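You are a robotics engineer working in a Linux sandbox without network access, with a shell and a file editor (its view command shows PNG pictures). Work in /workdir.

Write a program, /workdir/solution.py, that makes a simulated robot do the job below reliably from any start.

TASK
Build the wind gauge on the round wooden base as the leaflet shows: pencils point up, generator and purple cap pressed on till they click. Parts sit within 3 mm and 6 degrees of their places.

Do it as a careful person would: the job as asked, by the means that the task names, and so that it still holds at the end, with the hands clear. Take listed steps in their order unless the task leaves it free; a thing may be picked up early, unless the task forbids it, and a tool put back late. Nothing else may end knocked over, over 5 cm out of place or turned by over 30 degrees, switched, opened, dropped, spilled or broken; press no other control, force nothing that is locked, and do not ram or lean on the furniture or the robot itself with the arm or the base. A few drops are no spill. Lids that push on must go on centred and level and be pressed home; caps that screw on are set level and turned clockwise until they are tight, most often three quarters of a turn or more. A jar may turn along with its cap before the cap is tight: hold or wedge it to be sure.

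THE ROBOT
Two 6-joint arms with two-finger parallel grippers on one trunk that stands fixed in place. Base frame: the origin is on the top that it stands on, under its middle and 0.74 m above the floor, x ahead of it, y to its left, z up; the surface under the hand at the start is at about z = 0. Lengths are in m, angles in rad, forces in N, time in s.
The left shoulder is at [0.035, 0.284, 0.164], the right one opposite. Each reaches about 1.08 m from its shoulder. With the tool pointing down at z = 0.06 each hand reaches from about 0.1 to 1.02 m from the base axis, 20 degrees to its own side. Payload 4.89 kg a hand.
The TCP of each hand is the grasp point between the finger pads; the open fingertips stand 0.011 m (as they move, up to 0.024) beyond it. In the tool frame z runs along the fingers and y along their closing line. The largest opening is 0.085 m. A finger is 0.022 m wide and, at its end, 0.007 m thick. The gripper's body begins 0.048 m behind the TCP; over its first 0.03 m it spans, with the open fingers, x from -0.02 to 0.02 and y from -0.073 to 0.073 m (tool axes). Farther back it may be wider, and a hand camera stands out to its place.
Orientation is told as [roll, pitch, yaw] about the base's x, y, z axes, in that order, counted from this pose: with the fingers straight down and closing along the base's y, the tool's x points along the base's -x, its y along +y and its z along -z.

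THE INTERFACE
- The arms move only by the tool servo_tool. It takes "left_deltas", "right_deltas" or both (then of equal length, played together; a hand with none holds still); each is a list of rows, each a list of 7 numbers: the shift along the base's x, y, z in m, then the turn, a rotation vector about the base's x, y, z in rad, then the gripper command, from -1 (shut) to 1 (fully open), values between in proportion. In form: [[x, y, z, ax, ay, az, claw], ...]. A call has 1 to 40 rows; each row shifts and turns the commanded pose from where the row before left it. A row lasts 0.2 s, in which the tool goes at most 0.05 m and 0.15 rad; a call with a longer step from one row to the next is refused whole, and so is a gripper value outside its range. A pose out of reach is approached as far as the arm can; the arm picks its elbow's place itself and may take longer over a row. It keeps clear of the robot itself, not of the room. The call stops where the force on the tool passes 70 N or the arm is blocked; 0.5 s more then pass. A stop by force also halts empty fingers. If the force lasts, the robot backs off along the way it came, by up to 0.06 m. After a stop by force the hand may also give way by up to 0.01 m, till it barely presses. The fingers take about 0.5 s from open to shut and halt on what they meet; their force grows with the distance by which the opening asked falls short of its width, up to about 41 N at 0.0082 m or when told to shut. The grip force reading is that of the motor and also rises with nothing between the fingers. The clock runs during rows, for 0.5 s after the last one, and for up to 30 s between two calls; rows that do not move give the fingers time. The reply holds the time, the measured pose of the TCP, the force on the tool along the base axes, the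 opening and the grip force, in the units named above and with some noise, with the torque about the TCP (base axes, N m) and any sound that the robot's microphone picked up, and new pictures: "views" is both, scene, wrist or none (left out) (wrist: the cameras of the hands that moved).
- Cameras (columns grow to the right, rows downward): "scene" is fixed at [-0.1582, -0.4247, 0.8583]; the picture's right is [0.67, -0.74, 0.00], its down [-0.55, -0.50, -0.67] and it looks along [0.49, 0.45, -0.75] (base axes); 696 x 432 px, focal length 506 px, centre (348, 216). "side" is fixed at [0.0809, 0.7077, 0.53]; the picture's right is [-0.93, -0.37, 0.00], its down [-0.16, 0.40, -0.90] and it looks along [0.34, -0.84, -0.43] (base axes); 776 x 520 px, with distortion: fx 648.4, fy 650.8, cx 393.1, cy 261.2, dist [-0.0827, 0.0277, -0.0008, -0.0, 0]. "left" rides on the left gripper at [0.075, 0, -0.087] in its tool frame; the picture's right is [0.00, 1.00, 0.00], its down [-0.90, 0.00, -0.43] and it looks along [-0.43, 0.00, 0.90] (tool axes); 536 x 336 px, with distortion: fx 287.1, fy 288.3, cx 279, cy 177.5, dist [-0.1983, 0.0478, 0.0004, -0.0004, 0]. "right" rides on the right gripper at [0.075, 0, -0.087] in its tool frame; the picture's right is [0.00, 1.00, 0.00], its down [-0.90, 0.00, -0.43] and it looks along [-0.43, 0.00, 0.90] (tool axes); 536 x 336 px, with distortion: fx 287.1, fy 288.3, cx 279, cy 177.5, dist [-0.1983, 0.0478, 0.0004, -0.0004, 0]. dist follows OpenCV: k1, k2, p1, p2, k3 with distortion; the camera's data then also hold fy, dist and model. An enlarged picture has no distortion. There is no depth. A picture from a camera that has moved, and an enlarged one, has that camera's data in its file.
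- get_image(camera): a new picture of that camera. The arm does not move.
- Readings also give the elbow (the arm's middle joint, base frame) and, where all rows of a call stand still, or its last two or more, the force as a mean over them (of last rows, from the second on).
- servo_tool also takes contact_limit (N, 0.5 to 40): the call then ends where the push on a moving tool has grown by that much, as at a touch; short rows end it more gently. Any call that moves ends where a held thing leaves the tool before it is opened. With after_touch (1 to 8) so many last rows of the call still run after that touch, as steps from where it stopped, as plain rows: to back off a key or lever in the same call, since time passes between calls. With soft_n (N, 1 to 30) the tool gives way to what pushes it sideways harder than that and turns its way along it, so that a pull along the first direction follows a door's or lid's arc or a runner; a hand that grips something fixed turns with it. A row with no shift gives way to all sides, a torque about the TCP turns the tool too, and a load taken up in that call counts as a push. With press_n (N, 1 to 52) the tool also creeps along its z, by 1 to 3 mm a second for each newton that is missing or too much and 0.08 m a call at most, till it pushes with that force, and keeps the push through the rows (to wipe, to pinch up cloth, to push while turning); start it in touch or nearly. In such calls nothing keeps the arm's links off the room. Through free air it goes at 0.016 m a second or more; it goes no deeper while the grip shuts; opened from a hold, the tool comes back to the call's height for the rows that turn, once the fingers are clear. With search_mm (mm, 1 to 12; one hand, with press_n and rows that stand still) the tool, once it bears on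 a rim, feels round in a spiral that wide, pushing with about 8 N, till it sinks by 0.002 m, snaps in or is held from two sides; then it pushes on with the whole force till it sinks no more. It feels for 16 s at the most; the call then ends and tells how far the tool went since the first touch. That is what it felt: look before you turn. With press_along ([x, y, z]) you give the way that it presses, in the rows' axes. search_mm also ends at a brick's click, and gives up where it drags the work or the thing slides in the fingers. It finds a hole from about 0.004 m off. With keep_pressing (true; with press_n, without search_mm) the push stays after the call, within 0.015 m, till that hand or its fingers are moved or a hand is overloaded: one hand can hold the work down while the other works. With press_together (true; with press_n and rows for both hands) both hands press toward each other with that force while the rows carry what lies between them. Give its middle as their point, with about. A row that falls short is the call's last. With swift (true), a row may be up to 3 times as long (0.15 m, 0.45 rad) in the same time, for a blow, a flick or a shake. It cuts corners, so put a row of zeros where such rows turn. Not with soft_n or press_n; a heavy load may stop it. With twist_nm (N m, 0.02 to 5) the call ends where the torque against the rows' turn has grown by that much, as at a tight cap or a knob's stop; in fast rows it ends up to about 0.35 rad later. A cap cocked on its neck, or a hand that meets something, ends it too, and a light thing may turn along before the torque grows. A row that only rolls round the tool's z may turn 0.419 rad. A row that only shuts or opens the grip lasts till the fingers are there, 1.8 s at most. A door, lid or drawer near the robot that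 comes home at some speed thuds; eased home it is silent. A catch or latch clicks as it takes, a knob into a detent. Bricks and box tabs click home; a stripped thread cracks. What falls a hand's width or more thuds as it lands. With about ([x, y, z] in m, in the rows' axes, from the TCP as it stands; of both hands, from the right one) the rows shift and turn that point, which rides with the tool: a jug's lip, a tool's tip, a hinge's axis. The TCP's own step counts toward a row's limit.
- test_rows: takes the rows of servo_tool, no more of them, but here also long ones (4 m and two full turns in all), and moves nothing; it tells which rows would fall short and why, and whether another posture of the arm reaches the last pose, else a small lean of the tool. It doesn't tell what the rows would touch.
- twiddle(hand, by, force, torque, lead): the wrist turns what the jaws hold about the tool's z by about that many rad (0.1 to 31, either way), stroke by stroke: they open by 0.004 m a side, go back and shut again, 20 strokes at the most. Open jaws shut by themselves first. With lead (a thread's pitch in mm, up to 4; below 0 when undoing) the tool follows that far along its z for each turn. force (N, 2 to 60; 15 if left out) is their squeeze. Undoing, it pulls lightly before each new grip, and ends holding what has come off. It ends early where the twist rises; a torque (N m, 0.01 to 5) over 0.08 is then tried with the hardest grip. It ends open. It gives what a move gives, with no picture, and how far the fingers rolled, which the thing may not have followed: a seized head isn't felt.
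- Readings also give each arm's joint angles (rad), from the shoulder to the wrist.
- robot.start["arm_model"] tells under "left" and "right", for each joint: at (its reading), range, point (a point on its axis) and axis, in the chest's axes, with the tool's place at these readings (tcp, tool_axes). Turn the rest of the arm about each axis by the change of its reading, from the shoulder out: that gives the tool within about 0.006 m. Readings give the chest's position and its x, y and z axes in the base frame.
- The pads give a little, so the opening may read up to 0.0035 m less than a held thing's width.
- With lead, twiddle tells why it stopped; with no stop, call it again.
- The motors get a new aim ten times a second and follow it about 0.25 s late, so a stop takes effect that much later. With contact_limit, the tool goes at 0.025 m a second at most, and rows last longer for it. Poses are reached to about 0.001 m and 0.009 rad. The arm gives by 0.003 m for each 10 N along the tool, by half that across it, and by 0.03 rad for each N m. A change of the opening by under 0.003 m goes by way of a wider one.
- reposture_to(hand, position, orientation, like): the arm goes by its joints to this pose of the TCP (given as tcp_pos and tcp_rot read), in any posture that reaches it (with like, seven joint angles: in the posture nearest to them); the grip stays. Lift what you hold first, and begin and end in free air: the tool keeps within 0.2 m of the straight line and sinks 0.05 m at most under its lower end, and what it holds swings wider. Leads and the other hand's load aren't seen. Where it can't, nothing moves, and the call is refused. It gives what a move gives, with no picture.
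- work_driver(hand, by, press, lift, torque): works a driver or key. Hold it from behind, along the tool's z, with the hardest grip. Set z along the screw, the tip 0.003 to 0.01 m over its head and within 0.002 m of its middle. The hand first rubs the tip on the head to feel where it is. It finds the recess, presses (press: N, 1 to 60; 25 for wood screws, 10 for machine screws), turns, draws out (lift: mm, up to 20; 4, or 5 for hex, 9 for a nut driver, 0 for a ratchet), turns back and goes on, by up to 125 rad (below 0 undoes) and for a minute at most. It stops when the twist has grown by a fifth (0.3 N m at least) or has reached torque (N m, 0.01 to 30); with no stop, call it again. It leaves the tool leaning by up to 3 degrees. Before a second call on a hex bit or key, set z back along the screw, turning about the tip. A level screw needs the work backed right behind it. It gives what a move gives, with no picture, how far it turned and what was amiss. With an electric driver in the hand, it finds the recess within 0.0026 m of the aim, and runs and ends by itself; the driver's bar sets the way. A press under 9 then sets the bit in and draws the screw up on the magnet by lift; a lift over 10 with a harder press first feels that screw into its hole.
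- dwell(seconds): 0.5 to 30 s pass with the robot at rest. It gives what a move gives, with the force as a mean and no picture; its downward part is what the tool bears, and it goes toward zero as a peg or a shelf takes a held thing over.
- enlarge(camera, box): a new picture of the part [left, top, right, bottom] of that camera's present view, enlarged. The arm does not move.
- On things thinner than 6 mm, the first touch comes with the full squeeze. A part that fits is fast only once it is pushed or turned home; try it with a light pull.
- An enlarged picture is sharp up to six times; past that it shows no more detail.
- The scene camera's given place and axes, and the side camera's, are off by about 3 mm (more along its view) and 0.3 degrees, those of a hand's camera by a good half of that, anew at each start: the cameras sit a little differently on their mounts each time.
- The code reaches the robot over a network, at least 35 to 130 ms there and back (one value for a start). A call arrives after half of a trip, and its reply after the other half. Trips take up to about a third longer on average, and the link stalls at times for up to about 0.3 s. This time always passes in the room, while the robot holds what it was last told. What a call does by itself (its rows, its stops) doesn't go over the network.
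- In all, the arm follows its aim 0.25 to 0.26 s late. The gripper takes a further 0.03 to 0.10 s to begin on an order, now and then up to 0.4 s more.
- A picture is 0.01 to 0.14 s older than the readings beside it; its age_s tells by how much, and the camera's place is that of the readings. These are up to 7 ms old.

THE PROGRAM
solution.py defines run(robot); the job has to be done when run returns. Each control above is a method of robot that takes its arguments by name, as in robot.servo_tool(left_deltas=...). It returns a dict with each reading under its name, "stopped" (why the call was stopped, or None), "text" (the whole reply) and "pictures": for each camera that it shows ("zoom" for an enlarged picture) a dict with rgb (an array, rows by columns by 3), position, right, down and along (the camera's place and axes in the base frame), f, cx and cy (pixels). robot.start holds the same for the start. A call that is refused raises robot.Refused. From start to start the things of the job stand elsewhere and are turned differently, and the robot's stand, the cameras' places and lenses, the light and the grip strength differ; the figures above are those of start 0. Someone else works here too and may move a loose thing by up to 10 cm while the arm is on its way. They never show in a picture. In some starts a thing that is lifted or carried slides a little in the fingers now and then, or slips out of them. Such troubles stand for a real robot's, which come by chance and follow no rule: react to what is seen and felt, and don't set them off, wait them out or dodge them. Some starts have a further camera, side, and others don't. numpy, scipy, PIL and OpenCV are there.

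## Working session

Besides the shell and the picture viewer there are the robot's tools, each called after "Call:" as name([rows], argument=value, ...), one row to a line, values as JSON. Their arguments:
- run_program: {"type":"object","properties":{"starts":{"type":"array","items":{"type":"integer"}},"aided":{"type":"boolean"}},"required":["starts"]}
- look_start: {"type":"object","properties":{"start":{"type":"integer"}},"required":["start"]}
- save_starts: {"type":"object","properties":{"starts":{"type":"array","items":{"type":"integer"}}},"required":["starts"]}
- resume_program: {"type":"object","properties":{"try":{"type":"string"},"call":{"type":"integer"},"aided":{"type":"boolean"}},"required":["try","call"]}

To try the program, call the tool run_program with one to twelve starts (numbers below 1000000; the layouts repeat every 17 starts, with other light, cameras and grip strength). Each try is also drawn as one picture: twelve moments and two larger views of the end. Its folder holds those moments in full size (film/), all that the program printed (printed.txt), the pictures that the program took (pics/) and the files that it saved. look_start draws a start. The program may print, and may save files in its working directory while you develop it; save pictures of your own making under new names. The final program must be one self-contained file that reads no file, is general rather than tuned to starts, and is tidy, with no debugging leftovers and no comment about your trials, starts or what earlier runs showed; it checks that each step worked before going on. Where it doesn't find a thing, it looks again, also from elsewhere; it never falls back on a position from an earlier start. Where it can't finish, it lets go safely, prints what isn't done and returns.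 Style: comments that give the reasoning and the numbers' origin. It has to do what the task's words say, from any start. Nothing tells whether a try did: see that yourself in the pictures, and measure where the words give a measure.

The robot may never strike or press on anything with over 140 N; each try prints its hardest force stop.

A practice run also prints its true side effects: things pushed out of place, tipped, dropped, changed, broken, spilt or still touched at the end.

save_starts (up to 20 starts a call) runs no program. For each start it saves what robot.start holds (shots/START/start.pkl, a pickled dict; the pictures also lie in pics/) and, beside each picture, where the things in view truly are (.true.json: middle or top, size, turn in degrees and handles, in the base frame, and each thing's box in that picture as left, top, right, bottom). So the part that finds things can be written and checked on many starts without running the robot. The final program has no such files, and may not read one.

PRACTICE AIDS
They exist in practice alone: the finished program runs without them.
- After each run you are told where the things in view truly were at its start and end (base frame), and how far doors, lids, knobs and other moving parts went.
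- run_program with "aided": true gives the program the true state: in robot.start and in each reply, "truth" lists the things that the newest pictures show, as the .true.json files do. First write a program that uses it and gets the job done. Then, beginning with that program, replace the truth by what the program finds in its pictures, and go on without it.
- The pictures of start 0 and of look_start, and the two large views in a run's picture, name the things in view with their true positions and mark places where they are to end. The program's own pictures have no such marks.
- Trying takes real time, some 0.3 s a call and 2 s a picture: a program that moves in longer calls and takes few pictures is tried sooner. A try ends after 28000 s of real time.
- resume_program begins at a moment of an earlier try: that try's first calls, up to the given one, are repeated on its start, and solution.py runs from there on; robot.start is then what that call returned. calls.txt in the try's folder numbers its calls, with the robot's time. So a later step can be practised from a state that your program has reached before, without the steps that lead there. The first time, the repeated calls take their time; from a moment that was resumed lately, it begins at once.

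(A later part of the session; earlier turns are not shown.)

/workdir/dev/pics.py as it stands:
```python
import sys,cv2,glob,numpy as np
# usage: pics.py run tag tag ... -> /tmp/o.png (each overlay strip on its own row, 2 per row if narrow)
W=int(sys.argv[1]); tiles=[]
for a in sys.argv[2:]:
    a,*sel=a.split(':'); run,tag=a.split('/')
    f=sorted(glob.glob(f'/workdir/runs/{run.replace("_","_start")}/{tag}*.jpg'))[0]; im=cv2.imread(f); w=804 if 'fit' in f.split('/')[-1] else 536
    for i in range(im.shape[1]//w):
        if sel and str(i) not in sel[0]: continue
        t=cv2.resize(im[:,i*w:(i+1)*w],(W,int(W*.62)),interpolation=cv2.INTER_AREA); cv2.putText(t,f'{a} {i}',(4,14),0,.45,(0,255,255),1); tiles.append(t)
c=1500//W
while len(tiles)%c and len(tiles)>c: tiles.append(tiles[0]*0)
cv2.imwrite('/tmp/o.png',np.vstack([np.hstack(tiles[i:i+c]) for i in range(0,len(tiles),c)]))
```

```bash
cd /workdir && cat src/55_grips.py src/30_parts.py
```

```text
# --------------------------------------------------------------------------------------------
# Planning grips

TIP_GAP = 1.2 * MM  # left ahead of the fingertips; the arms stop within half of that
# How wide the fingers open on each side, what they keep from other things sideways, and its cost.
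ALLOWANCES = ((4 * MM, 3 * MM, 0.0), (2 * MM, 1.2 * MM, 1.5))
STANDOFFS = np.array([0.04, 0.06, 0.09, 0.13])


@lru_cache(None)
def swept_boxes(shut, open_):
    """The lower and upper corners of boxes that hold the hand at two openings and between."""
    middles, halves = np.moveaxis([gripper_boxes(shut), gripper_boxes(open_)], 1, 0)
    return (middles - halves).min(0), (middles + halves).max(0)


def room_ahead(points, shut, open_, margin):
    """How far along its z a tool can come before it meets one of the points, given in its axes."""
    low, high = swept_boxes(shut, open_)
    x, y = points[:, 0], np.abs(points[:, 1])
    near = (x > low[:, 0].min() - margin) & (x < high[:, 0].max() + margin) & (y < high[:, 1].max() + margin)
    x, y, z = x[near], y[near], points[near, 2]
    return min(z.min(initial=1.0, where=(x > x0 - margin) & (x < x1 + margin) & (y > y0 - margin) & (y < y1 + margin)) - z1
               for (x0, y0, _), (x1, y1, z1) in zip(low, high)) - TIP_GAP


class Grip:
    """A line along which a hand comes at a pinch. Its depth is the TCP's place on that line."""

    def __init__(self, kind, pinch, axes, offset):
        self.kind, self.pinch, self.width = kind, pinch, pinch.width
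        self.axes, self.line = axes, axes @ shift(offset)
        spots = carry(inverse(self.line) @ pinch.pose, pinch.spots)
        self.spots = spots[np.abs(spots[:, 0]) < 10.5 * MM, ::2] - (0, tip_reach(self.width))
        # At least 8 mm of the pad lies on the part, to allow for a slide; over 25 gains nothing.
        first, last = self.spots[:, 1].min(initial=1), self.spots[:, 1].max(initial=-1)
        self.ideal = np.clip(last + 0.5 * MM, first + 8 * MM, first + 25 * MM)
        self.least_cost = self.cost(self.ideal)

    def cost(self, depth):
        """Grows as the pads' hold gets shorter, shallower or less central."""
        held = self.spots[self.spots[:, 1] < depth]
        if len(held) < 2:
            return np.inf
        extent = length(np.ptp(held, axis=0))
        bite = min(depth - held[:, 1].min(), 11 * MM - np.abs(held[:, 0]).min() - MM)  # from the pad's tip or side
        if extent < 3 * MM or bite < 2.5 * MM:
            return np.inf
        return (self.pinch.cost + (6 * MM / extent) ** 2 + (3.5 * MM / bite) ** 2
                + (held[:, 0].mean() / (10 * MM)) ** 2)

    @cached_property
    def deepest(self):
        """The best depth that the part itself leaves room for."""
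        points = carry(inverse(self.line), self.kind.shape.points)
        return min(self.ideal, room_ahead(points, self.width + 3 * MM, self.width + 8 * MM, 1 * MM))


@lru_cache(None)
def grips_of(kind):
    """The grips on a part, in steps of 15 degrees round each pinch and of 4 mm across it."""
    grips = []
    for pinch, tilt, side in itertools.product(kind.pinches, np.arange(-165, 181, 15) * DEG, (0, np.pi)):
        mirrored = kind.sides % 2 == 0 and abs(pinch.pose[2, 1]) < 0.5 and not pinch.pose[:2, 3].any()
        if tilt >= 0 or not mirrored:  # else half a turn of the part gives the same grip
            axes = pinch.pose @ turn(Y, tilt) @ turn(Z, side)
            grips += [Grip(kind, pinch, axes, offset) for offset in np.arange(-8, 9) * 4 * MM]
    return [grip for grip in grips if grip.least_cost < 6]


@dataclass
class Hold:
    """A hand on a part at a site: the part's pose, turned to suit the grip, and the way in."""
    hand: str
    grip: Grip
    part: np.ndarray
    depth: float
    gap: float
    standoff: float
    cost: float

    @property
    def in_part(self):
        return self.grip.line @ shift(z=self.depth)

    @property
    def tool(self):
        return self.part @ self.in_part

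    @property
    def opening(self):
        return self.grip.width + 2 * self.gap


class Site:
    """A part's pose among its surroundings; tells how a hand can get at it there."""

    def __init__(self, rig, part, pose, lean_cost):
        self.rig, self.lean_cost = rig, lean_cost
        if part.kind.sides == ROUND and abs(pose[2, 2]) < 0.99:  # one pinch of a lying part is level
            pose = pose @ turn(Z, heading(pose[2, :2]))
        self.poses = pose @ part.kind.symmetries
        self.points = rig.world.points_near(carry(pose, part.shape.middle), [part])
        self.obstacles = rig.obstacles([part])
        self.known = {}

    def leans(self, grip):
        """For each of the part's like poses, what the tool's lean from the vertical costs."""
        angles = np.arccos(np.clip(-self.poses[:, 2, :3] @ grip.axes[:3, 2], -1, 1))
        return np.where(angles < 92 * DEG, self.lean_cost * (angles / (45 * DEG)) ** 2, np.inf)

    def reaches(self, hand, grip):
        """The like poses at which the arm can take the grip, as (cost, pose, standoff), best first."""
        key = hand, id(grip.axes)
            leans = self.leans(grip)
            poses, leans = self.poses[np.isfinite(leans)], leans[np.isfinite(leans)]
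            tools = poses @ grip.line @ shift(z=grip.ideal)
            ways = np.array([[tool @ shift(z=-back) for back in (0, *STANDOFFS)] for tool in tools])
            found = zip(leans, poses, *self.rig.standoffs(hand, ways, self.obstacles))
            self.known[key] = sorted(((lean + cost, pose, STANDOFFS[index]) for lean, pose, index, cost in found
                                      if np.isfinite(cost)), key=lambda reach: reach[0])

    def holds(self, hand, grip):
        """The holds with that grip, each as deep as the surroundings allow."""
        key = hand, grip
            self.known[key], best = [], np.inf
            for cost, pose, standoff in self.reaches(hand, grip):
                if cost + grip.cost(grip.deepest) >= best:
                    break
                points = carry(inverse(pose @ grip.line), self.points)
                for gap, margin, extra in ALLOWANCES:
                    depth = min(grip.deepest, room_ahead(points, grip.width, grip.width + 2 * gap, margin))
                    if cost + extra + grip.cost(depth) < best:
                        best = cost + extra + grip.cost(depth)
                        self.known[key].append(Hold(hand, grip, pose, depth, gap, standoff, cost + extra))


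def best_holds(kind, sites, hand, count, limit=np.inf):
    """The cheapest ways for a hand to have a part in one grip at all the sites.

    Each is its cost and a hold for each site.
    """
    found, bounds = [], []
    for grip in grips_of(kind):
        bounds.append((grip.least_cost + sum(site.leans(grip).min() for site in sites), grip))
    for bound, grip in sorted(bounds, key=lambda entry: entry[0]):
        if bound >= (found[count - 1][0] if len(found) >= count else limit):
            break
        if all(site.reaches(hand, grip) for site in sites) and np.isfinite(grip.cost(grip.deepest)):
            choices = []
            for holds in itertools.product(*(site.holds(hand, grip) for site in sites)):
                depth = min(hold.depth for hold in holds)
                choices.append((grip.cost(depth) + sum(hold.cost for hold in holds),
                                [replace(hold, depth=depth) for hold in holds]))
            found += [choice for choice in sorted(choices, key=lambda choice: choice[0])[:1] if choice[0] < limit]
            found.sort(key=lambda choice: choice[0])
    return found[:count]


def passes(coming, staying):
    """Whether one hand can come to its hold on a part, or leave it, while the other has its own."""
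    points = carry(inverse(coming.in_part) @ staying.in_part, gripper_points(staying.grip.width))
    return room_ahead(points, coming.grip.width, coming.opening, 4 * MM) > 3 * MM


def meeting(rig, part, giver, taker):
    """Where in the air two holds can be had at once, as (cost, giver, taker), or None."""
    towards = giver.in_part[:3, 2] + taker.in_part[:3, 2] + 0.01 * Z
    hanging = swing(towards, -Z) @ shift(*-(giver.in_part[:3, 3] + taker.in_part[:3, 3]) / 2)
    poses = np.array([shift(*spot) @ turn(Z, yaw) @ hanging
                      for spot in rig.world.meeting_spots() for yaw in np.arange(18) * 20 * DEG])
    obstacles, costs, reaches = rig.obstacles([part]), np.zeros(len(poses)), []
    for hold in giver, taker:
        ways = poses[:, None] @ hold.in_part @ np.array([shift(z=-back) for back in (0, 0.1)])
        postures = rig.arms[hold.hand].joints(ways).reshape(len(poses), 2, 6)
        costs += rig.strain(hold.hand, postures[:, 0]) + 0 * postures[:, 1, 0]
        reaches.append(postures)
    for index in np.argsort(costs)[:np.isfinite(costs).sum()][:12]:
        gives, takes = (postures[index] for postures in reaches)
        gaps = [rig.clearance(giver.hand, gives, obstacles, takes[1]),
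                rig.clearance(taker.hand, takes, obstacles, gives[1])]
        if np.concatenate(gaps).min() > 2 * rig.LEAST:
            return costs[index], *(replace(hold, part=poses[index], standoff=0.1) for hold in (giver, taker))
    return None


def plan_grips(rig, part, seat):
    """The holds that take a part to its seat: two of one hand, or two of each hand in turn."""
    here, there = Site(rig, part, part.pose, 0.5), Site(rig, part, seat, 2.0)
    plans = [plan for hand in HANDS for plan in best_holds(part.kind, [here, there], hand, 1, 12)]
    handover_cost = 4.0
    limit = min([cost for cost, _ in plans], default=np.inf) - handover_cost
    pairs = []
    for hand in HANDS if limit > 0 else ():
        takes = best_holds(part.kind, [there], other(hand), 40, limit)
        gives = best_holds(part.kind, [here], hand, 120, limit) if takes else []
        pairs += [(first + second, give, take) for first, (give,) in gives for second, (take,) in takes]
    tries = 0
    for cost, give, take in sorted(pairs, key=lambda pair: pair[0]):
        if tries > 60 or cost + handover_cost > min([cost for cost, _ in plans], default=np.inf):
            break
        if passes(take, give) and passes(give, take):
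            tries += 1
            found = meeting(rig, part, give, take)
            if found:
                plans.append((cost + handover_cost + found[0], [give, *found[1:], take]))
    return min(plans, key=lambda plan: plan[0], default=(np.inf, None))


def landing(part, held, opening):
    """How a held part is best laid down: a cost, and the tool's pose when it lies at the origin.

    It should come down low and level, so as not to topple, and as upright as may be.
    """
    middle = carry(held, part.shape.middle)
    points = np.r_[part.shape.hull @ held[:3, :3].T + middle, gripper_points(opening)]
    leans = np.arange(-54, 55, 3) * DEG
    tools = np.array([frame(TOOL_DOWN) @ turn(Y, lean) @ shift(*-middle) for lean in leans])
    heights = -np.min(tools[:, 2, :3] @ points.T + tools[:, 2, 3:], 1)
    poses = tools @ held
    costs = 200 * heights + 8 * np.abs(slant(poses)) + leans ** 2
    if not part.kind.reversible:
        costs += 8 * np.maximum(-poses[:, 2, 2], 0)
    best = np.argmin(costs)
    return costs[best], shift(z=heights[best]) @ tools[best]


def plan_stopover(rig, part):
    """A good hold in which a part can be taken up to be laid down in the open, or None."""
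    here = Site(rig, part, part.pose, 0.5)
    holds = [(cost + landing(part, inverse(hold.in_part), hold.grip.width)[0], hold)
             for hand in HANDS for cost, (hold,) in best_holds(part.kind, [here], hand, 200, 5)]
    return min(holds, key=lambda entry: entry[0], default=(0, None))[1]


# The shortest push takes a part clear of what it leans on, the longest out from before the leaflet.
PUSHES = 0.04, 0.06, 0.16, 0.24


def plan_push(rig, part, distance):
    """How shut fingers can push a part so far into the open: the hand, its first and last pose; or None."""
    world, points, obstacles = rig.world, part.points()[::3], rig.obstacles([part])
    around = world.points_near(part.middle, [part])

    def dislike(way):
        passed = points + np.linspace(0, 1, round(distance / 0.008) + 1)[1:, None, None] * way
        blocked = passed[..., 2] < world.floor(passed) - MM
        for thing in world.near(part.middle + way / 2, distance / 2 + part.radius, [part]):
            blocked |= thing.shape.holds(carry(inverse(thing.pose), passed))
        # The mat's edge is in the way too: of fingers on the bench, and of a part that would tip over it.
        room = np.minimum(obstacles.distance(passed[-1]), np.abs(world.off_mat(passed[-1])))
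        # Hands have little room beside the tower, and no part should stray far from the mat.
        astray = (10 * max(0.3 - length(part.middle + way - world.foot), 0)
                  + 200 * max(world.off_mat(part.middle + way) - 0.06, 0))
        return 6 * blocked.mean(1).sum() - 200 * np.minimum(room, 0.03).mean() + astray

    options = []
    for way in sorted((distance * slanted(90, bearing) for bearing in range(0, 360, 15)), key=dislike)[:12]:
        ahead, least = unit(way), dislike(way)
        along, across = (points - part.middle) @ ahead, (points - part.middle) @ np.cross(Z, ahead)
        for aside, roll in itertools.product(np.arange(-3, 4) * 4 * MM, np.arange(8) * 45 * DEG):
            # Shut, the fingers span 22 by 28 mm, and 14 mm at their very tips.
            behind = along[np.abs(across - aside) < 0.017].min(initial=0) - 0.017
            start = (shift(*part.middle) @ turn(Z, heading(way)) @ shift(behind, aside)
                     @ frame(TOOL_DOWN) @ turn(Z, roll))
            start = start @ shift(z=min(room_ahead(carry(inverse(start), around - gone * ahead), 0, 0, 2 * MM)
                                        for gone in np.arange(0, distance + 0.04, 0.015)))
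            bites = np.where(np.abs(across - aside) < 6 * MM, points[:, 2] - start[2, 3] + tip_reach(0), 0)
            for hand in HANDS if bites.max() > 3 * MM else ():
                end = moved(start, way + ahead * (along[bites > 2 * MM].min() - behind - 0.009))
                ways = np.array([[each @ shift(z=-back) for back in (0, *STANDOFFS)] for each in (start, end)])
                cost = least + 4 * MM / bites.max() + abs(aside) / 0.01 + rig.standoffs(hand, ways, obstacles)[1].mean()
                options += [(cost, hand, start, end)] if cost < 12 else []
    return min(options, key=lambda option: option[0])[1:] if options else None


# --------------------------------------------------------------------------------------------
# The kit. All sizes were measured in close-ups taken with the hand cameras. In its own frame a
# part stands as it does in the finished gauge, with z up from its underside.

POSTS = repeated([(0, 36)], 3)  # where the three pencils stand
ROUND = 24                      # a round part counts as having this many like sides


class Pinch:
    """Two opposite faces or lines of a part that the pads can close on.

    The patch that both pads touch is given by its middle and its half sizes across and along
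    the way down. The cost says how much worse than the best such a hold is.
    """

    def __init__(self, closing, down, width, middle, across, along, cost=0.0):
        self.pose = frame(np.c_[np.cross(closing, down), closing, down], np.multiply(middle, MM))
        self.width, self.cost = width * MM, cost
        self.spots = MM * np.array([(x, 0, z) for x in np.linspace(-across, across, int(across) + 2)
                                    for z in np.linspace(-along, along, int(4 * along) + 2)])


def side_pinch(width, z0, z1, bearing=90, across=0, cost=0.0):
    """A pinch across a part's axis, between two heights; the bearing is in degrees."""
    return Pinch(turn(Z, bearing * DEG)[:3, 0], -Z, width, (0, 0, (z0 + z1) / 2), across, (z1 - z0) / 2, cost)


class Kind:
    """A sort of thing: its colour, its shape, how often it repeats round z and how it is held."""

    def __init__(self, name, colours, solids, sides=1, pinches=(), reversible=False):
        self.name, self.solids = name, solids
        self.colour, *self.trimmings = colours.split()
        self.sides, self.pinches, self.reversible = sides, pinches, reversible

    @cached_property
    def shape(self):
        return Shape(*self.solids)

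    @cached_property
    def symmetries(self):
        """The turns that leave the thing as it is."""
        turns = [turn(Z, 2 * np.pi * i / self.sides) for i in range(self.sides)]
        over = shift(*self.shape.middle) @ turn(Y, np.pi) @ shift(*-self.shape.middle)
        return np.array(turns + [each @ over for each in turns if self.reversible])

    def aligned(self, pose, like):
        """Among the poses that look like the given one, the nearest to another."""
        poses = pose @ self.symmetries
        pose = poses[np.argmax(np.einsum("nij,ij->n", poses[:, :3, :3], like[:3, :3]))]
        if self.sides == ROUND:
            pose = frame((swing(like[:3, 2], pose[:3, 2]) @ like)[:3, :3], pose[:3, 3])
        return pose


def bevelled(half_width, bevel):
    """The section of a scoop's handle or tab: 14 high, with the lower corners cut."""
    side = [(half_width - bevel, -7), (half_width, bevel - 7), (half_width, 7)]
    return side + [(-x, y) for x, y in side[::-1]]


T_SLOT = [(10, -2.35), (5.4, -2.35), (5.4, -5.4), (0, -5.4), (0, 5.4), (5.4, 5.4), (5.4, 2.35), (10, 2.35)]
ALONG_X = frame(np.c_[Y, Z, X])

BASE = Kind("base", "wood blue", [
    lathe([(0, 0), (62, 0), (62, 11.4), (61.4, 12), (0, 12)]),
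    *(lathe([(4.1, 12), (9, 12), (9, 32), (5.3, 32), (4.1, 30.8)], shift(*post * MM)) for post in POSTS)], 3)
SOCKETS = Kind("sockets", "blue", BASE.solids[1:], 3)
# A pencil is 6.9 across its flats and 8 across its corners; it turns by itself to suit the pads.
PENCIL = Kind("pencil", "yellow wood", [
    lathe([(0, 0), (3.75, 0), (3.75, 72), (0.1, 88), (0, 88)])], ROUND, [side_pinch(7.4, 1, 71, across=2)])
SLEEVE = Kind("sleeve", "green", [
    lathe([(4.3, 1), (5.4, 0), (7.45, 0), (7.45, 40), (5.4, 40), (4.3, 39)])], ROUND,
    [side_pinch(15, 1, 39)], reversible=True)
DECK = Kind("deck", "blue", [
    prism(repeated(arc(10, 0, 180, POSTS[0], 12) + arc(20, 120, 180, step=12), 3), 0, 8,
          holes=[circle(4.5, post) for post in POSTS]),
    lathe([(12.3, 8), (16.3, 8), (16.3, 20), (13.3, 20), (12.3, 19)])], 3,
    [side_pinch(32.6, 9, 19.5, bearing) for bearing in (0, 15, 30, 45)]
    + [Pinch(X, -Z, 20, (0, 28, 4), 8, 3.5, cost=1.5)])
GENERATOR = Kind("generator", "metal", [
    lathe([(0, 0), (11.7, 0), (11.7, 4), (11.9, 4), (11.9, 25.4), (11.3, 26), (5, 26), (5, 27.5), (2, 27.5),
           (2, 61.5), (1, 62.5), (0, 62.5)])], ROUND,
    [side_pinch(24, 1, 25), side_pinch(4, 36, 61, cost=2)])
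HUB = Kind("hub", "orange", [
    prism(repeated([(18, -8.9), (18, 8.9)], 4), 0, 3, holes=[circle(2.25)]),
    prism(repeated([(18, -8.9), *np.add(T_SLOT, (8, 0)), (18, 8.9)], 4), 3, 17, holes=[circle(2.25)])], 4,
    [side_pinch(36, 3, 16.5, across=8), side_pinch(38, 3, 16.5, 45, across=6)])
# A scoop's x points out from the hub, from the back of its tab, and its y out of the bowl's mouth.
SCOOP = Kind("scoop", "white", [
    prism(bevelled(5, 1.2), 0, 4.8, ALONG_X), prism(bevelled(2, 1.2), 4.8, 37.5, ALONG_X),
    lathe(arc(17, -90, 0) + [(17, 0.5), (16, 0.5)] + arc(16, 0, -90),
          shift(53.5 * MM, 2 * MM) @ turn(X, -90 * DEG))], 1,
    [Pinch(Y, -Z, 4, (23, 0, 0.5), 11, 5.5), Pinch(Z, -Y, 14, (2.4, 0, 0), 2.2, 3.8),
     Pinch(Z, -Y, 14, (21, 0, 0), 12, 1, cost=0.5)]
    # The pads hold the bowl by its rim alone; from lower down it squirts out.
    + [Pinch(turn(Y, angle * DEG)[:3, 2], -Y, 34, (53.5, 1.5, 0), 2, 1, cost=0.8) for angle in (-44, -22, 0, 22, 44)])
DISC = Kind("disc", "black", [
    lathe([(2.25, 1.1), (3.4, 0), (16.9, 0), (16.9, 8), (3.4, 8), (2.25, 6.9)])], ROUND,
    [side_pinch(34, 0.5, 7.5), Pinch(Z, -X, 8, (10, 0, 0), 8, 5, cost=1)], reversible=True)
CAP = Kind("cap", "purple", [
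    lathe([(2.1, 1), (3.2, 0), (8, 0), *arc(2.5, 0, 90, (5.5, 12.5), 12), (0, 15), (0, 10), (2.1, 10)])], ROUND,
    [side_pinch(16, 3, 12.5)])
KIT = {"yellow": (PENCIL, 3), "green": (SLEEVE, 3), "blue": (DECK, 1), "metal": (GENERATOR, 1),
       "orange": (HUB, 1), "red": (SCOOP, 1), "white": (SCOOP, 3), "black": (DISC, 1), "purple": (CAP, 1)}

# The wooden fixtures on the mat, which the fingers have to keep clear of.
HOLDER = Kind("holder", "wood", [lathe([(5.2, 0), (10, 0), (10, 20), (5.2, 20)])], ROUND)
PEG = Kind("peg", "wood", [lathe([(0, 0), (3.3, 0), (3.3, 14.5), (0, 14.5)])], ROUND)
STAND = Kind("stand", "wood", [
    prism(rectangle(0, 42, -10, 10), 0, 14),
    prism([(0, -10), (16, -10), *np.add(T_SLOT, (6, 0)), (16, 10), (0, 10)], 14, 27)])
STOPS = Kind("stops", "wood", [prism(rectangle(-12, 12, -70, -63), 0, 7, turn(Z, angle * DEG))
                               for angle in (0, 120, 240)], 3)


class Thing:
    """A part or a fixture, and where it is believed to be."""

    def __init__(self, kind, pose, colour=None, loose=False):
        self.kind, self.shape, self.pose = kind, kind.shape, pose
        self.colour, self.loose = colour or kind.colour, loose
        self.evidence = 0.0  # on which it was recognised

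    @property
    def colours(self):
        return self.colour, *self.kind.trimmings

    @property
    def middle(self):
        return carry(self.pose, self.shape.middle)

    @property
    def radius(self):
        return length(self.shape.half)

    def box(self):
        return self.pose @ shift(*self.shape.middle), self.shape.half

    def corners(self, margin=0.0):
        signs = np.array(list(itertools.product((-1, 1), repeat=3)))
        return carry(self.pose, self.shape.middle + signs * (self.shape.half + margin))

    def points(self):
        return carry(self.pose, self.shape.points)

    def normals(self):
        return self.shape.normals @ self.pose[:3, :3].T
```

```bash
cd /workdir && grep -v TEXT runs/030_start54/log.txt | grep -B22 "SETBACK" | cut -c1-170; python dev/pics.py 500 030_64/fit603_173 030_64/fit612_175 
```

```text
   #458 t942.7 l 27r d[ 94.65 127.81 -96.31] c0.04 {} -> [452.2  84.3 109. ] F[0.12, 0.16, -0.04] op44.5 
   rec460_129_red at[457.98 104.74  18.63] tilt90 ev214 like[0.81] err0.5 t1.9
   #462 t951.2 l 23r d[ -5.54  64.9  -12.18] c0.04 {} -> [445.8 149.5  92.7] F[-0.23, -0.13, -0.13] op44.5 
   rec464_130_red at[457.96 104.8   18.57] tilt91 ev332 like[0.73 0.8 ] err0.5 t4.6
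 plan 7.2 2.1s
     left w34 lean20 az119 tip[50.66 -3.81  1.15] gap4 so0.04 c0.3+2.1
     left w34 lean46 az60 tip[50.66 -3.81  1.15] gap4 so0.1 c0.3+2.1
     right w4 lean47 az77 tip[23.03  0.    0.59] gap4 so0.1 c0.4+0.3
     right w4 lean15 az-91 tip[23.03  0.    0.59] gap4 so0.04 c0.4+0.3
 > pick
   #466 t963.0 l 16r d[ -2.66 -12.98 -10.58] c0.04 {} -> [444.1 136.   84.2] F[0.23, -0.42, -0.05] op44.5 
   fit468_131_scoop moved[ 0.16  0.06  0.15 -0.16 -0.04  0.14] at[463.17  69.65  17.04] tilt90.5 sc[0.73 0.73 0.77]
 > close_on
   #469 t966.8 l 5r d[  1.2   -1.95 -11.61] c-0.01 {'soft_n': 30, 'contact_limit': 5} -> [445.5 133.6  72.6] F[-1.0, 1.2, -0.6] op42.0 
   #470 t969.2 l 9r d[  6.4   -7.57 -28.06] c-0.01 {'soft_n': 30, 'contact_limit': 5} -> [451.9 126.1  44.8] F[-0.2, 0.2, 0.3] op42.0 
   #471 t970.6 l 3r d[0. 0. 0.] c-0.36 {} -> [452. 126.  45.] F[0.14, -0.08, 0.09] op31.1 
   #472 t972.0 l 4r d[ 0.  0. 12.] c-0.36 {'soft_n': 30, 'contact_limit': 5} -> [451.9 126.1  56.8] F[0.1, 1.0, 0.6] op31.1 
   #473 t973.6 l 5r d[ 0.  0. 35.] c-0.36 {'soft_n': 30} -> [451.9 126.3  91.9] F[1.9, 0.4, -0.7] op31.1 
 > hand_over
   #474 t977.1 r 14r d[ 50.41 -92.73  34.28] c0.04 {} -> [ 462.6 -244.6  188.3] F[0.11, -0.46, 0.1] op44.4 
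   #475 t983.1 l 27r d[ -65.59 -290.67   44.33] c-0.36 {} -> [ 385.3 -165.3  134. ] F[0.08, -0.2, -0.04] op30.1 
   fit479_132_scoop moved[-1.94 -1.04  2.17  1.45 -3.36  3.77] at[ 376.39 -214.27   94.71] tilt54.9 sc[0.28 0.31]
  SETBACK the scoop does not show in the fingers
--
   #635 t1322.8 r 24r d[-212.06 -240.8  -102.28] c0.04 {} -> [ 298.6 -249.7   95.9] F[-0.34, -0.05, -0.45] op44.2 
   rec637_159_white at[ 250.64 -259.91   18.56] tilt91 ev376 like[0.73 0.85] err0.8 t3.9
 plan 7.1 4.9s
     left w34 lean38 az165 tip[51.35 -1.49 -2.08] gap4 so0.04 c1.1+2.1
     left w34 lean60 az124 tip[51.35 -1.49 -2.08] gap4 so0.04 c3.9+2.1
 > pick
   #639 t1334.4 r 21r d[ 96.27 177.72 105.79] c0.04 {} -> [393.8 -70.4 204. ] F[0.46, -0.29, -0.47] op44.2 
   #640 t1337.2 l 11r d[  26.56 -200.62 -128.69] c0.04 {} -> [ 200.3 -248.6   75.6] F[0.22, -0.28, 0.27] op44.2 
   #641 t1341.2 r 17r d[-264.48  -90.68  192.27] c0.04 {} -> [ 127.5 -160.8  394.9] F[-0.46, -0.48, -0.07] op44.2 
   fit643_160_scoop moved[-0.05  0.06  0.13  0.08 -0.03  0.1 ] at[ 283.32 -245.95   17.1 ] tilt90.5 sc[0.76 0.74 0.85]
 > close_on
   #644 t1344.8 l 5r d[ 8.34 -2.6  -8.65] c-0.01 {'soft_n': 30, 'contact_limit': 5} -> [ 208.3 -250.7   67.4] F[0.5, -0.5, 0.1] op41.8 
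   #645 t1347.2 l 9r d[ 16.62  -9.76 -23.98] c-0.01 {'soft_n': 30, 'contact_limit': 5} -> [ 225.4 -260.6   43.2] F[-0.1, -0.5, 0.7] op41.8 
   #646 t1349.1 l 3r d[0. 0. 0.] c-0.36 {} -> [ 225.1 -260.6   42.9] F[-0.17, -0.08, 0.19] op34.0 
   #647 t1350.7 l 5r d[ 0.  0. 12.] c-0.36 {'soft_n': 30, 'contact_limit': 5} -> [ 225.4 -260.4   55.1] F[0.1, 0.1, -0.8] op34.0 
   #648 t1352.3 l 5r d[ 0.  0. 35.] c-0.36 {'soft_n': 30} -> [ 225.6 -260.1   90.2] F[-1.1, -1.0, -0.2] op34.0 
 > bring
   #649 t1355.5 r 11r d[-136.98   -0.5     1.47] c0.04 {} -> [  -7.  -162.6  395.4] F[-0.84, 0.08, -0.17] op44.2 
   #650 t1364.1 l 40r d[ 42.22 201.74 120.42] c-0.36 {} -> [267.  -60.9 210.5] F[-0.5, 0.1, -0.7] op32.7 
   #651 t1365.1 l 2r d[0. 0. 0.] c-0.36 {} -> [267.4 -60.7 210.9] F[-0.09, -0.17, 0.12] op32.7 
   #652 t1367.7 l 10r d[ -0.78   2.74 -42.46] c-0.36 {'soft_n': 30, 'contact_limit': 5} -> [266.8 -57.1 168.1] F[-0.7, 0.3, -0.2] op32.7 
 > take_aim
  SETBACK no camera can get a view of that spot
   fit655_161_scoop moved[ 1.16  5.92 -0.15  9.41 -0.51  6.64] at[330.89 -37.4  157.27] tilt9.8 sc[0.55]
 > take_aim
  SETBACK no camera can get a view of that spot
   fit658_162_scoop moved[ 1.48  4.96 -0.49  8.06 -0.53  5.54] at[331.21 -38.35 156.94] tilt8.5 sc[0.53]
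 > take_aim
  SETBACK no camera can get a view of that spot
   fit661_163_scoop moved[ 1.5   5.04 -0.5   8.16 -0.52  5.61] at[331.22 -38.28 156.92] tilt8.6 sc[0.53]
  SETBACK the scoop does not go in
```

View /tmp/o.png

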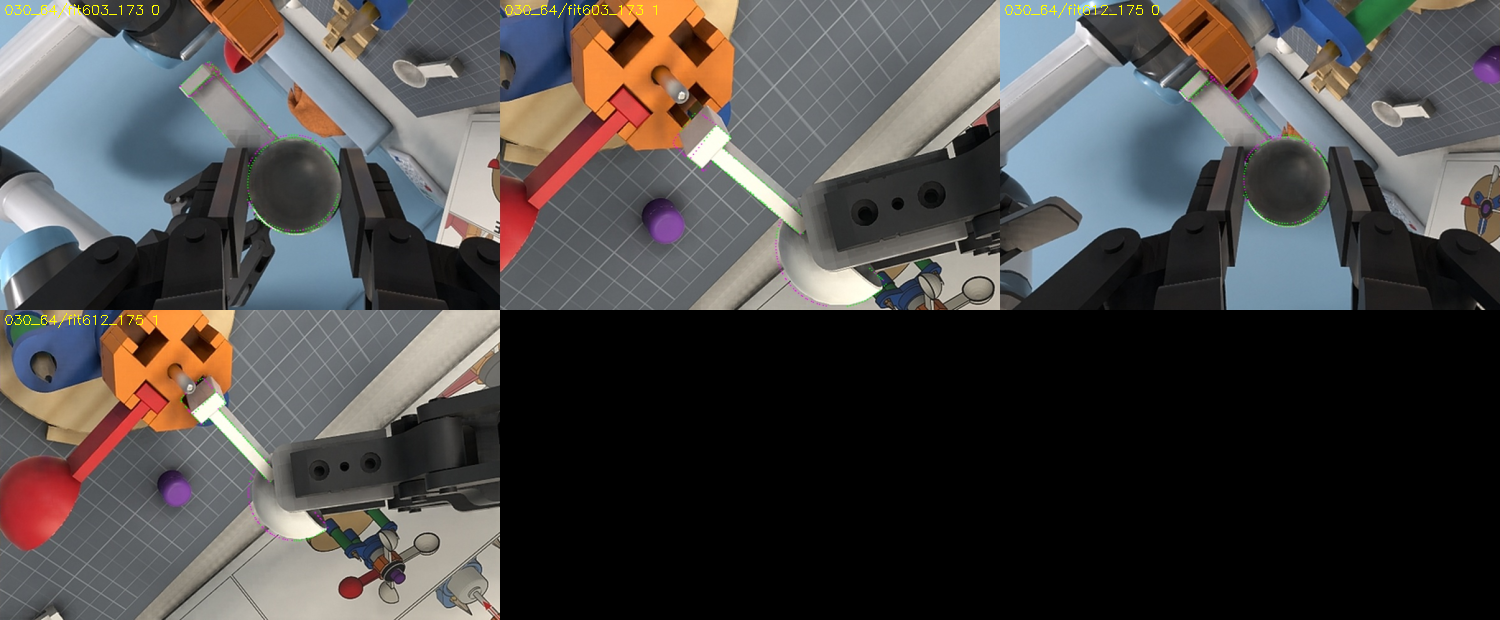

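```bash
cd /workdir && cat src/45_vision.py
```

```text
# --------------------------------------------------------------------------------------------
# Measuring in pictures

def camera_frame(picture):
    axes = Rotation.from_matrix(np.c_[picture["right"], picture["down"], picture["along"]])
    return frame(axes.as_matrix(), picture["position"])


def sample(image, pixels):
    """The image's values at an array [rows, columns, 2] of pixel positions."""
    return cv2.remap(image, np.float32(pixels), None, cv2.INTER_LINEAR, borderMode=cv2.BORDER_REPLICATE)


def relative_slopes(rgb):
    """The colours' gradients along x and y, relative to the brightness there."""
    scale = 8 * (cv2.GaussianBlur(rgb.max(2), (0, 0), 6) + 40)[..., None]
    return [cv2.Sobel(rgb, -1, dx, 1 - dx) / scale for dx in (1, 0)]


def clearness(rise):
    """How sure an edge with that relative gradient is, from 0 to 1."""
    excess = np.maximum(rise - 0.004, 0)  # 0.004 is the grain's share
    return excess / (excess + 0.015)


# Hue (degrees), saturation and brightness, least and most: what the parts show under warm and
# cold, dim and glaring light, with some room to spare.
TINTS = {"red": ((-15, 0.5, 0.1), (10, 1, 1)), "orange": ((11, 0.56, 0.1), (33, 1, 1)),
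         "yellow": ((28, 0.42, 0.1), (55, 1, 1)), "green": ((105, 0.3, 0.1), (165, 1, 1)),
         "blue": ((205, 0.36, 0.1), (235, 1, 1)), "purple": ((258, 0.24, 0.1), (320, 1, 1)),
         "white": ((-20, 0, 0.28), (340, 0.3, 1)), "metal": ((-20, 0, 0.12), (340, 0.3, 1)),
         "black": ((-20, 0, 0), (340, 0.35, 0.36)), "wood": ((22, 0.2, 0.15), (55, 0.6, 1))}
GREYS = ("white", "metal", "black")


def shades(colour):
    """The colours that one can be mistaken for."""
    return next(family for family in (GREYS, ("wood", "yellow", "orange"), (colour,)) if colour in family)


def grown(mask, pixels):
    size = 2 * int(np.ceil(pixels)) + 1
    return cv2.dilate(np.uint8(mask), cv2.getStructuringElement(cv2.MORPH_ELLIPSE, (size, size))) > 0


def distinct(spots, along, cell):
    """One of each bunch of edge points that a picture can't tell apart, by place and direction."""
    directions = np.round(np.arctan2(along[:, 1], along[:, 0]) * 3 / np.pi) % 3
    return np.sort(np.unique(np.c_[np.round(spots / cell), directions] @ (1 << 22, 4, 1), return_index=True)[1])


def in_sight(points, eye, arms, blockers):
    """Which of the points neither an arm (tool pose, opening, balls) nor a blocker hides from the eye."""
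    shown = np.ones(len(points), bool)
    for tool, opening, centres, radii in arms:
        along = np.clip(unit(points - eye) @ (centres - eye).T, 0, length(points - eye)[:, None])
        shown &= np.all(length(centres - eye) ** 2 - along ** 2 > radii ** 2, 1)
        middles, halves = gripper_boxes(opening)
        count = 6 if length(eye - tool[:3, 3]) < 0.125 else 10  # a camera doesn't see itself
        middles = np.r_[middles[:count], middles[:count] * (1, -1, 1)]
        halves = np.tile(halves[:count], (2, 1)) + 0.8 * MM
        local = carry(inverse(tool), points)[:, None]
        enter, leave = box_crossing(local - middles, carry(inverse(tool), eye) - local, halves)
        shown &= ~np.any(enter < np.minimum(leave, 1), 1)
    for thing in blockers:
        if shown.any():
            back = inverse(thing.pose)
            shown[shown] = ~thing.shape.hides(carry(back, points[shown]), carry(back, eye))
    return shown


class View:
    """An enlarged picture (which has no distortion), with its camera and where the arms were."""
    interest = np.ones((1, 1), np.float32)  # how much the edges count at each pixel

    def __init__(self, picture, hand, mount, mount_error, arms):
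        self.rgb = np.float32(picture["rgb"])
        self.hand, self.arms = hand, arms
        # The picture's axes have more digits than the tool's. But its place is off by an amount
        # that doesn't turn with the hand, so the place is taken from the TCP's.
        self.told = camera_frame(picture)
        self.told[:3, 3] = arms[HANDS.index(hand)][0][:3, 3] - self.told[:3, :3] @ inverse(mount)[:3, 3]
        self.camera = self.told @ mount_error
        # The given centre counts from the picture's corner, array indices from a pixel's middle.
        self.focal, self.centre = picture["f"], np.array([picture["cx"], picture["cy"]]) - 0.5

    @property
    def eye(self):
        return self.camera[:3, 3]

    @cached_property
    def slopes(self):
        return [slope * self.interest[..., None] for slope in relative_slopes(cv2.GaussianBlur(self.rgb, (0, 0), 1.0))]

    def without_lines(self, scale):
        """The picture without the mat's grid, whose lines are 0.6 mm wide; scale is in pixels a metre."""
        return cv2.morphologyEx(self.rgb, cv2.MORPH_OPEN, np.ones((2 * int(0.6 * MM * scale) + 3,) * 2))

    @cached_property
    def hsv(self):
        hsv = cv2.cvtColor(cv2.GaussianBlur(self.rgb, (0, 0), 0.8) / 256, cv2.COLOR_RGB2HSV)
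        hsv[..., 0] = (hsv[..., 0] + 20) % 360 - 20
        return hsv

    def tinted(self, colours):
        return np.any([cv2.inRange(self.hsv, *TINTS[colour]) for colour in colours], 0)

    def within(self, mask):
        """The same picture, in which only the edges within a mask count."""
        view = copy(self)
        vars(view).pop("slopes", None)
        view.interest = self.interest * mask
        return view

    def only(self, colours):
        return self.within(grown(self.tinted(colours), 1 + self.focal / 250))

    def silhouette(self, things, margin):
        """The pixels that things cover, with a margin round them."""
        rows, columns = self.rgb.shape[:2]
        covered = np.zeros((rows, columns), bool)
        for thing in things:
            pixels, depths = self.project(thing.points())
            if depths.min() > 0.02:
                mask = np.zeros((rows + 2, columns + 2), bool)
                mask[tuple(np.clip(pixels + 1.5, 0, (columns + 1, rows + 1)).astype(int).T[::-1])] = True
                covered |= grown(mask[1:-1, 1:-1], 1 + (margin + MM) * self.focal / depths.mean())
        return covered

    def project(self, points):
        local = carry(inverse(self.camera), points)
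        return self.centre + self.focal * local[..., :2] / local[..., 2:], local[..., 2]

    def rays(self, pixels):
        flat = (np.asarray(pixels) - self.centre) / self.focal
        return unit(np.concatenate([flat, np.ones_like(flat[..., :1])], -1) @ self.camera[:3, :3].T)

    def on_level(self, pixels, height):
        """The points at that height which the pixels show."""
        rays = self.rays(pixels)
        return self.eye + rays * ((height - self.eye[2]) / rays[..., 2:])

    def shows(self, points, blockers=()):
        """Which of the points are in the picture, and hidden neither by an arm nor by a blocker."""
        pixels, depths = self.project(points)
        shown = (depths > 0) & np.all((pixels > 3) & (pixels < np.subtract(self.rgb.shape[1::-1], 4)), 1)
        shown[shown] = in_sight(points[shown], self.eye, self.arms, blockers)
        return shown

    def edges_of(self, shape, pose, blockers=()):
        """The points and tangents, in the shape's frame, of the edges that this picture shows."""
        points, normals, tangents = shape.edges(carry(inverse(pose), self.eye))
        shown = self.shows(carry(pose, points + 0.1 * MM * normals), blockers)
        points, tangents = points[shown], tangents[shown]
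        pixels, ahead = (self.project(carry(pose, each))[0] for each in (points, points + MM * tangents))
        kept = distinct(pixels, ahead - pixels, 3)
        return points[kept], tangents[kept]

    def match(self, points, tangents, reach):
        """Seek each model edge within reach in the picture, across its direction.

        Returns how far off it is found (in metres at its distance), how clear it is there
        (0 to 1), and the direction in space in which that offset counts.
        """
        pixels, depths = self.project(points)
        along = unit(self.project(points + 0.1 * MM * tangents)[0] - pixels)
        across = along[:, ::-1] * (1, -1)
        span = max(reach * self.focal / np.median(depths), 2.0)
        steps = np.linspace(-span, span, 2 * int(np.ceil(span)) + 3)
        dx, dy = (sample(slope, pixels[:, None] + steps[:, None] * across[:, None]) for slope in self.slopes)
        rise, skew = (length(dx * way[:, :1, None] + dy * way[:, 1:, None]) for way in (across, along))
        before, here, after = rise[:, :-2], rise[:, 1:-1], rise[:, 2:]
        offsets = steps[1:-1] + (steps[1] - steps[0]) * np.clip(
            (before - after) / np.minimum(2 * (before - 2 * here + after), -1e-9), -0.5, 0.5)
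        clear = clearness(here - 1.5 * skew[:, 1:-1]) * ((here > before) & (here >= after))
        best = np.arange(len(points)), np.argmax(clear * np.exp(-2 * (offsets / span) ** 2), 1)
        flat = (pixels - self.centre) / self.focal
        ways = np.c_[across, -np.sum(across * flat, 1)] @ self.camera[:3, :3].T
        return offsets[best] * depths / self.focal, clear[best], ways


class Cutout:
    """The surroundings of a spot in a picture, turned to face the spot and scaled to cells."""
    BINS = 12  # of an edge's direction

    def __init__(self, view, spot, radius, cell):
        self.spot, self.cell, self.count = spot, cell, int(radius / cell) + 2
        self.distance = length(spot - view.eye)
        self.axes = (swing(view.camera[:3, 2], spot - view.eye) @ view.camera)[:3, :3]
        self.eye = view.eye
        cells = np.moveaxis(np.mgrid[-self.count:self.count + 1, -self.count:self.count + 1][::-1], 0, -1)
        grid = spot + cell * cells @ self.axes[:, :2].T
        scale = view.focal / self.distance
        plain = view.without_lines(scale) if cell > 0.7 * MM else view.rgb
        smooth = cv2.GaussianBlur(plain, (0, 0), max(0.7, 0.55 * cell * scale))
        pixels = view.project(grid)[0]
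        self.rgb = sample(smooth, pixels)
        coarse = view.shows(grid[::3, ::3].reshape(-1, 3)).reshape(grid[::3, ::3].shape[:2])
        self.shown = np.kron(coarse, np.ones((3, 3), bool))[:len(grid), :len(grid)]
        self.maps = self.edge_maps(cells + self.count, self.shown * sample(view.interest, pixels))

    def edge_maps(self, pixels, interest):
        """For each direction, how clearly an edge that runs across it passes near each cell."""
        dx, dy = relative_slopes(self.rgb)
        xx, xy, yy = (np.sum(a * b, 2) for a, b in ((dx, dx), (dx, dy), (dy, dy)))
        rise, angle = np.sqrt(np.hypot(xx - yy, 2 * xy)), np.arctan2(2 * xy, xx - yy) / 2
        across = np.stack([np.cos(angle), np.sin(angle)], -1)
        crest = (rise >= sample(rise, pixels + across)) & (rise > sample(rise, pixels - across))
        clear = clearness(rise) * crest * interest
        apart = np.abs((angle / np.pi * self.BINS - np.arange(self.BINS)[:, None, None] + self.BINS / 2)
                       % self.BINS - self.BINS / 2)
        lines = np.float32(clear * np.clip(2 - apart, 0, 1))
        return np.array([np.minimum(2.7 * cv2.GaussianBlur(each, (0, 0), 1.1), 1) for each in lines])

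    def template(self, points, tangents):
        """The rows of cells (map, down, right), counted from the middle, that edges fall on."""
        local, along = (points - self.eye) @ self.axes, tangents @ self.axes
        flat = local[..., :2] / local[..., 2:]
        along = along[..., :2] - flat * along[..., 2:]
        bins = np.round(np.arctan2(along[..., 0], -along[..., 1]) / np.pi * self.BINS) % self.BINS
        return np.concatenate([bins[..., None], np.round(flat[..., ::-1] * self.distance / self.cell)], -1).astype(int)

    def scores(self, cells, reach):
        """The mean of the maps over each template's cells, for all shifts within reach."""
        steps = int(reach / self.cell)
        windows = np.lib.stride_tricks.sliding_window_view(self.maps, (2 * steps + 1,) * 2, (1, 2))
        down, right = np.moveaxis(np.clip(cells[..., 1:] + self.count - steps, 0, 2 * (self.count - steps)), -1, 0)
        return windows[cells[..., 0], down, right].mean(-3)

    def best_shift(self, scores):
        """The shift in space that belongs to the highest of the scores."""
        cells = np.array(np.unravel_index(np.argmax(scores), scores.shape)) - len(scores) // 2
        return self.axes[:, :2] @ cells[::-1] * self.cell


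# Turns to try, in units of their spread: none, and some strewn evenly (by a sequence of
# irrational steps) over twice the spread.
TRIAL_TURNS = 4 * ((0.5 + np.arange(60)[:, None] * 1.22074408 ** -np.arange(1, 4)) % 1 - 0.5)


def nudge(shape, pose, views, reach, firmness, blockers=()):
    """The pose, shifted and turned to where the shape's edges as a whole match all the pictures best."""
    spot, radius, cell = carry(pose, shape.middle), length(shape.half), max(reach / 14, 0.35 * MM)
    shifts = np.moveaxis(np.mgrid[-14:15, -14:15, -14:15], 0, -1).reshape(29, -1, 3) * reach / 14
    weights, axes = np.linalg.eigh(firmness[3:, 3:])
    spreads = np.minimum(weights ** -0.5, 0.5 * reach / radius)
    trials = TRIAL_TURNS[:int(2 * np.prod(1 + spreads * radius / cell))]
    twists = trials * spreads @ axes.T
    rotations = Rotation.from_rotvec(twists).as_matrix().transpose(0, 2, 1)
    # A change has to be worth a few edge points, and more where the pose is firmly known.
    total = np.float32(-np.sum((shifts @ firmness[:3, :3] / 2 + 4 * shifts / reach ** 2) * shifts, -1)
                       - np.sum(trials ** 2, 1)[:, None, None] / 2)
    for view in views:
        points, tangents = view.edges_of(shape, pose, blockers)
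        if len(points) > 10:
            cut, some = Cutout(view, spot, radius + 2 * reach, cell), slice(None, None, len(points) // 200 + 1)
            templates = cut.template((carry(pose, points[some]) - spot) @ rotations + spot,
                                     tangents[some] @ pose[:3, :3].T @ rotations)
            places = np.float32(shifts @ cut.axes[:, :2] / cell + int(reach / cell))
            total += [len(points) * sample(cut.scores(cells, reach), places) for cells in templates]
    twist, *place = np.unravel_index(np.argmax(total), total.shape)
    return shift(*spot + shifts[tuple(place)]) @ turn(twists[twist]) @ shift(*-spot) @ pose


def stiffness(shifts, turns, axes=np.eye(3)):
    """How firmly a pose is known, from the spreads of its shifts and turns along the given axes."""
    both = np.kron(np.eye(2), axes)
    return both @ np.diag(1 / np.r_[np.ones(3) * shifts, np.ones(3) * turns] ** 2) @ both.T


EDGE_SPREAD = 0.4 * MM  # taken as one edge point's error; neighbours err together, hence so large


def edge_equations(view, pose, points, tangents, reach):
    """Weighted linear equations for the step that brings the edges onto the picture's."""
    points = carry(pose, points)
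    offsets, clear, ways = view.match(points, tangents @ pose[:3, :3].T, reach)
    weights = np.sqrt(clear / (1 + (3 * offsets / reach) ** 2)) / EDGE_SPREAD
    return points, ways * weights[:, None], offsets * weights


def settle(shape, pose, views, width, firmness, blockers):
    """Draw the shape's edges onto the pictures' edges, from within a width of them."""
    prior = pose
    for stage, width in enumerate(np.geomspace(width, 0.6 * MM, 10)):
        if stage % 4 == 0:
            seen = [(view, *view.edges_of(shape, pose, blockers)) for view in views]
        left, right = firmness.copy(), firmness @ difference(pose, prior)
        for view, points, tangents in seen:
            if len(points):
                points, ways, offsets = edge_equations(view, pose, points, tangents, width)
                rows = np.c_[ways, np.cross(points - pose[:3, 3], ways)]
                left, right = left + rows.T @ rows, right + rows.T @ offsets
        # The damping holds what the edges don't tell, such as a round part's turn about its axis.
        pose = moved(pose, np.linalg.solve(left + stiffness(0.002, 0.05), right))
    return pose


def fit(shape, pose, views, reach, firmness, blockers=()):
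    """The pose within reach of the given one at which the shape's edges lie on the pictures' edges."""
    near = min(reach, 5 * MM)
    found = settle(shape, nudge(shape, pose, views, near, firmness, blockers), views,
                   np.clip(near / 2, 1.2 * MM, 2 * MM), firmness, blockers)
    if reach > near:  # a wide search is coarse, so it has to do clearly better
        rival = fit(shape, nudge(shape, pose, views, reach, firmness, blockers), views, near, firmness, blockers)
        if 0.9 * evidence(shape, rival, views, blockers) > evidence(shape, found, views, blockers) + 5:
            return rival
    return found


def support(shape, pose, views, blockers=(), wary=False):
    """For each picture, how well each edge point that should show in it is borne out (0 to 1).

    A straight line of the room bears out many a wrong pose. To be wary of that, no edge counts
    for more than twice as much as those do that run across the best-supported direction.
    """
    found = []
    for view in views:
        points, tangents = view.edges_of(shape, pose, blockers)
        if len(points) == 0:
            found.append(np.zeros(0))
            continue
        points = carry(pose, points)
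        offsets, clear, ways = view.match(points, tangents @ pose[:3, :3].T, 0.8 * MM)
        slack = 0.25 * MM + 0.7 * view.project(points)[1] / view.focal
        borne = np.minimum(2 * clear, 1) * np.exp(-0.5 * (offsets / slack) ** 2)
        doubled = np.exp(2j * np.arctan2(*(ways @ view.camera[:3, :2]).T))  # opposite ways become alike
        across = np.abs(np.angle(doubled * np.conj(doubled @ borne))) > 2 * 20 * DEG
        found.append(np.minimum(borne, 2 * borne[across].mean()) if wary and across.sum() > 10 else borne)
    return found


def evidence(shape, pose, views, blockers=()):
    """The count of edge points that are borne out, less the share of all that chance would give."""
    return np.sum(np.concatenate(support(shape, pose, views, blockers)) - 0.35)


def calibrate(shape, pose, views, blockers=()):
    """Fit a shape's pose together with the errors of the cameras' mounts.

    A mount's error turns with its hand while the shape stays, so pictures from many sides
    tell them apart. Corrects the views; returns the pose and the errors.
    """
    errors = {hand: np.eye(4) for hand in HANDS}
    # The robot's notes put a hand camera's error at a few millimetres and tenths of a degree.
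    firmness = np.diag(np.r_[np.diag(stiffness(0.02, 0.5)), np.tile(np.diag(stiffness(0.003, 0.3 * DEG)), 2)])
    seen = []
    for view in views:  # each picture gets a pose of its own, to match its edges from
        view.camera = view.told
        own = fit(shape, pose, [view], 10 * MM, stiffness(0.006, 0.5 * DEG), blockers)
        local, tangents = view.edges_of(shape, own, blockers)
        points, ways, offsets = edge_equations(view, own, local, tangents, 0.6 * MM)
        ways = ways @ view.told[:3, :3]
        seen.append((view, local, ways, offsets + np.sum(ways * carry(inverse(view.told), points), 1)))
    for _ in range(4):
        left = firmness.copy()
        right = firmness @ np.concatenate([np.zeros(6)] + [difference(errors[h], np.eye(4)) for h in HANDS])
        for view, local, ways, levels in seen:
            points, outside = carry(inverse(view.camera) @ pose, local), ways @ view.camera[:3, :3].T
            rows, first = np.zeros((len(points), 18)), 6 + 6 * HANDS.index(view.hand)
            rows[:, :6] = np.c_[outside, np.cross(local @ pose[:3, :3].T, outside)]
            rows[:, first:first + 6] = -np.c_[ways, np.cross(points, ways)]
            left, right = left + rows.T @ rows, right + rows.T @ (levels - np.sum(ways * points, 1))
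        step = np.linalg.solve(left, right).reshape(3, 6)
        pose = moved(pose, step[0])
        errors = {hand: moved(errors[hand], change) for hand, change in zip(HANDS, step[1:])}
        for view in views:
            view.camera = view.told @ errors[view.hand]
    return pose, errors
```

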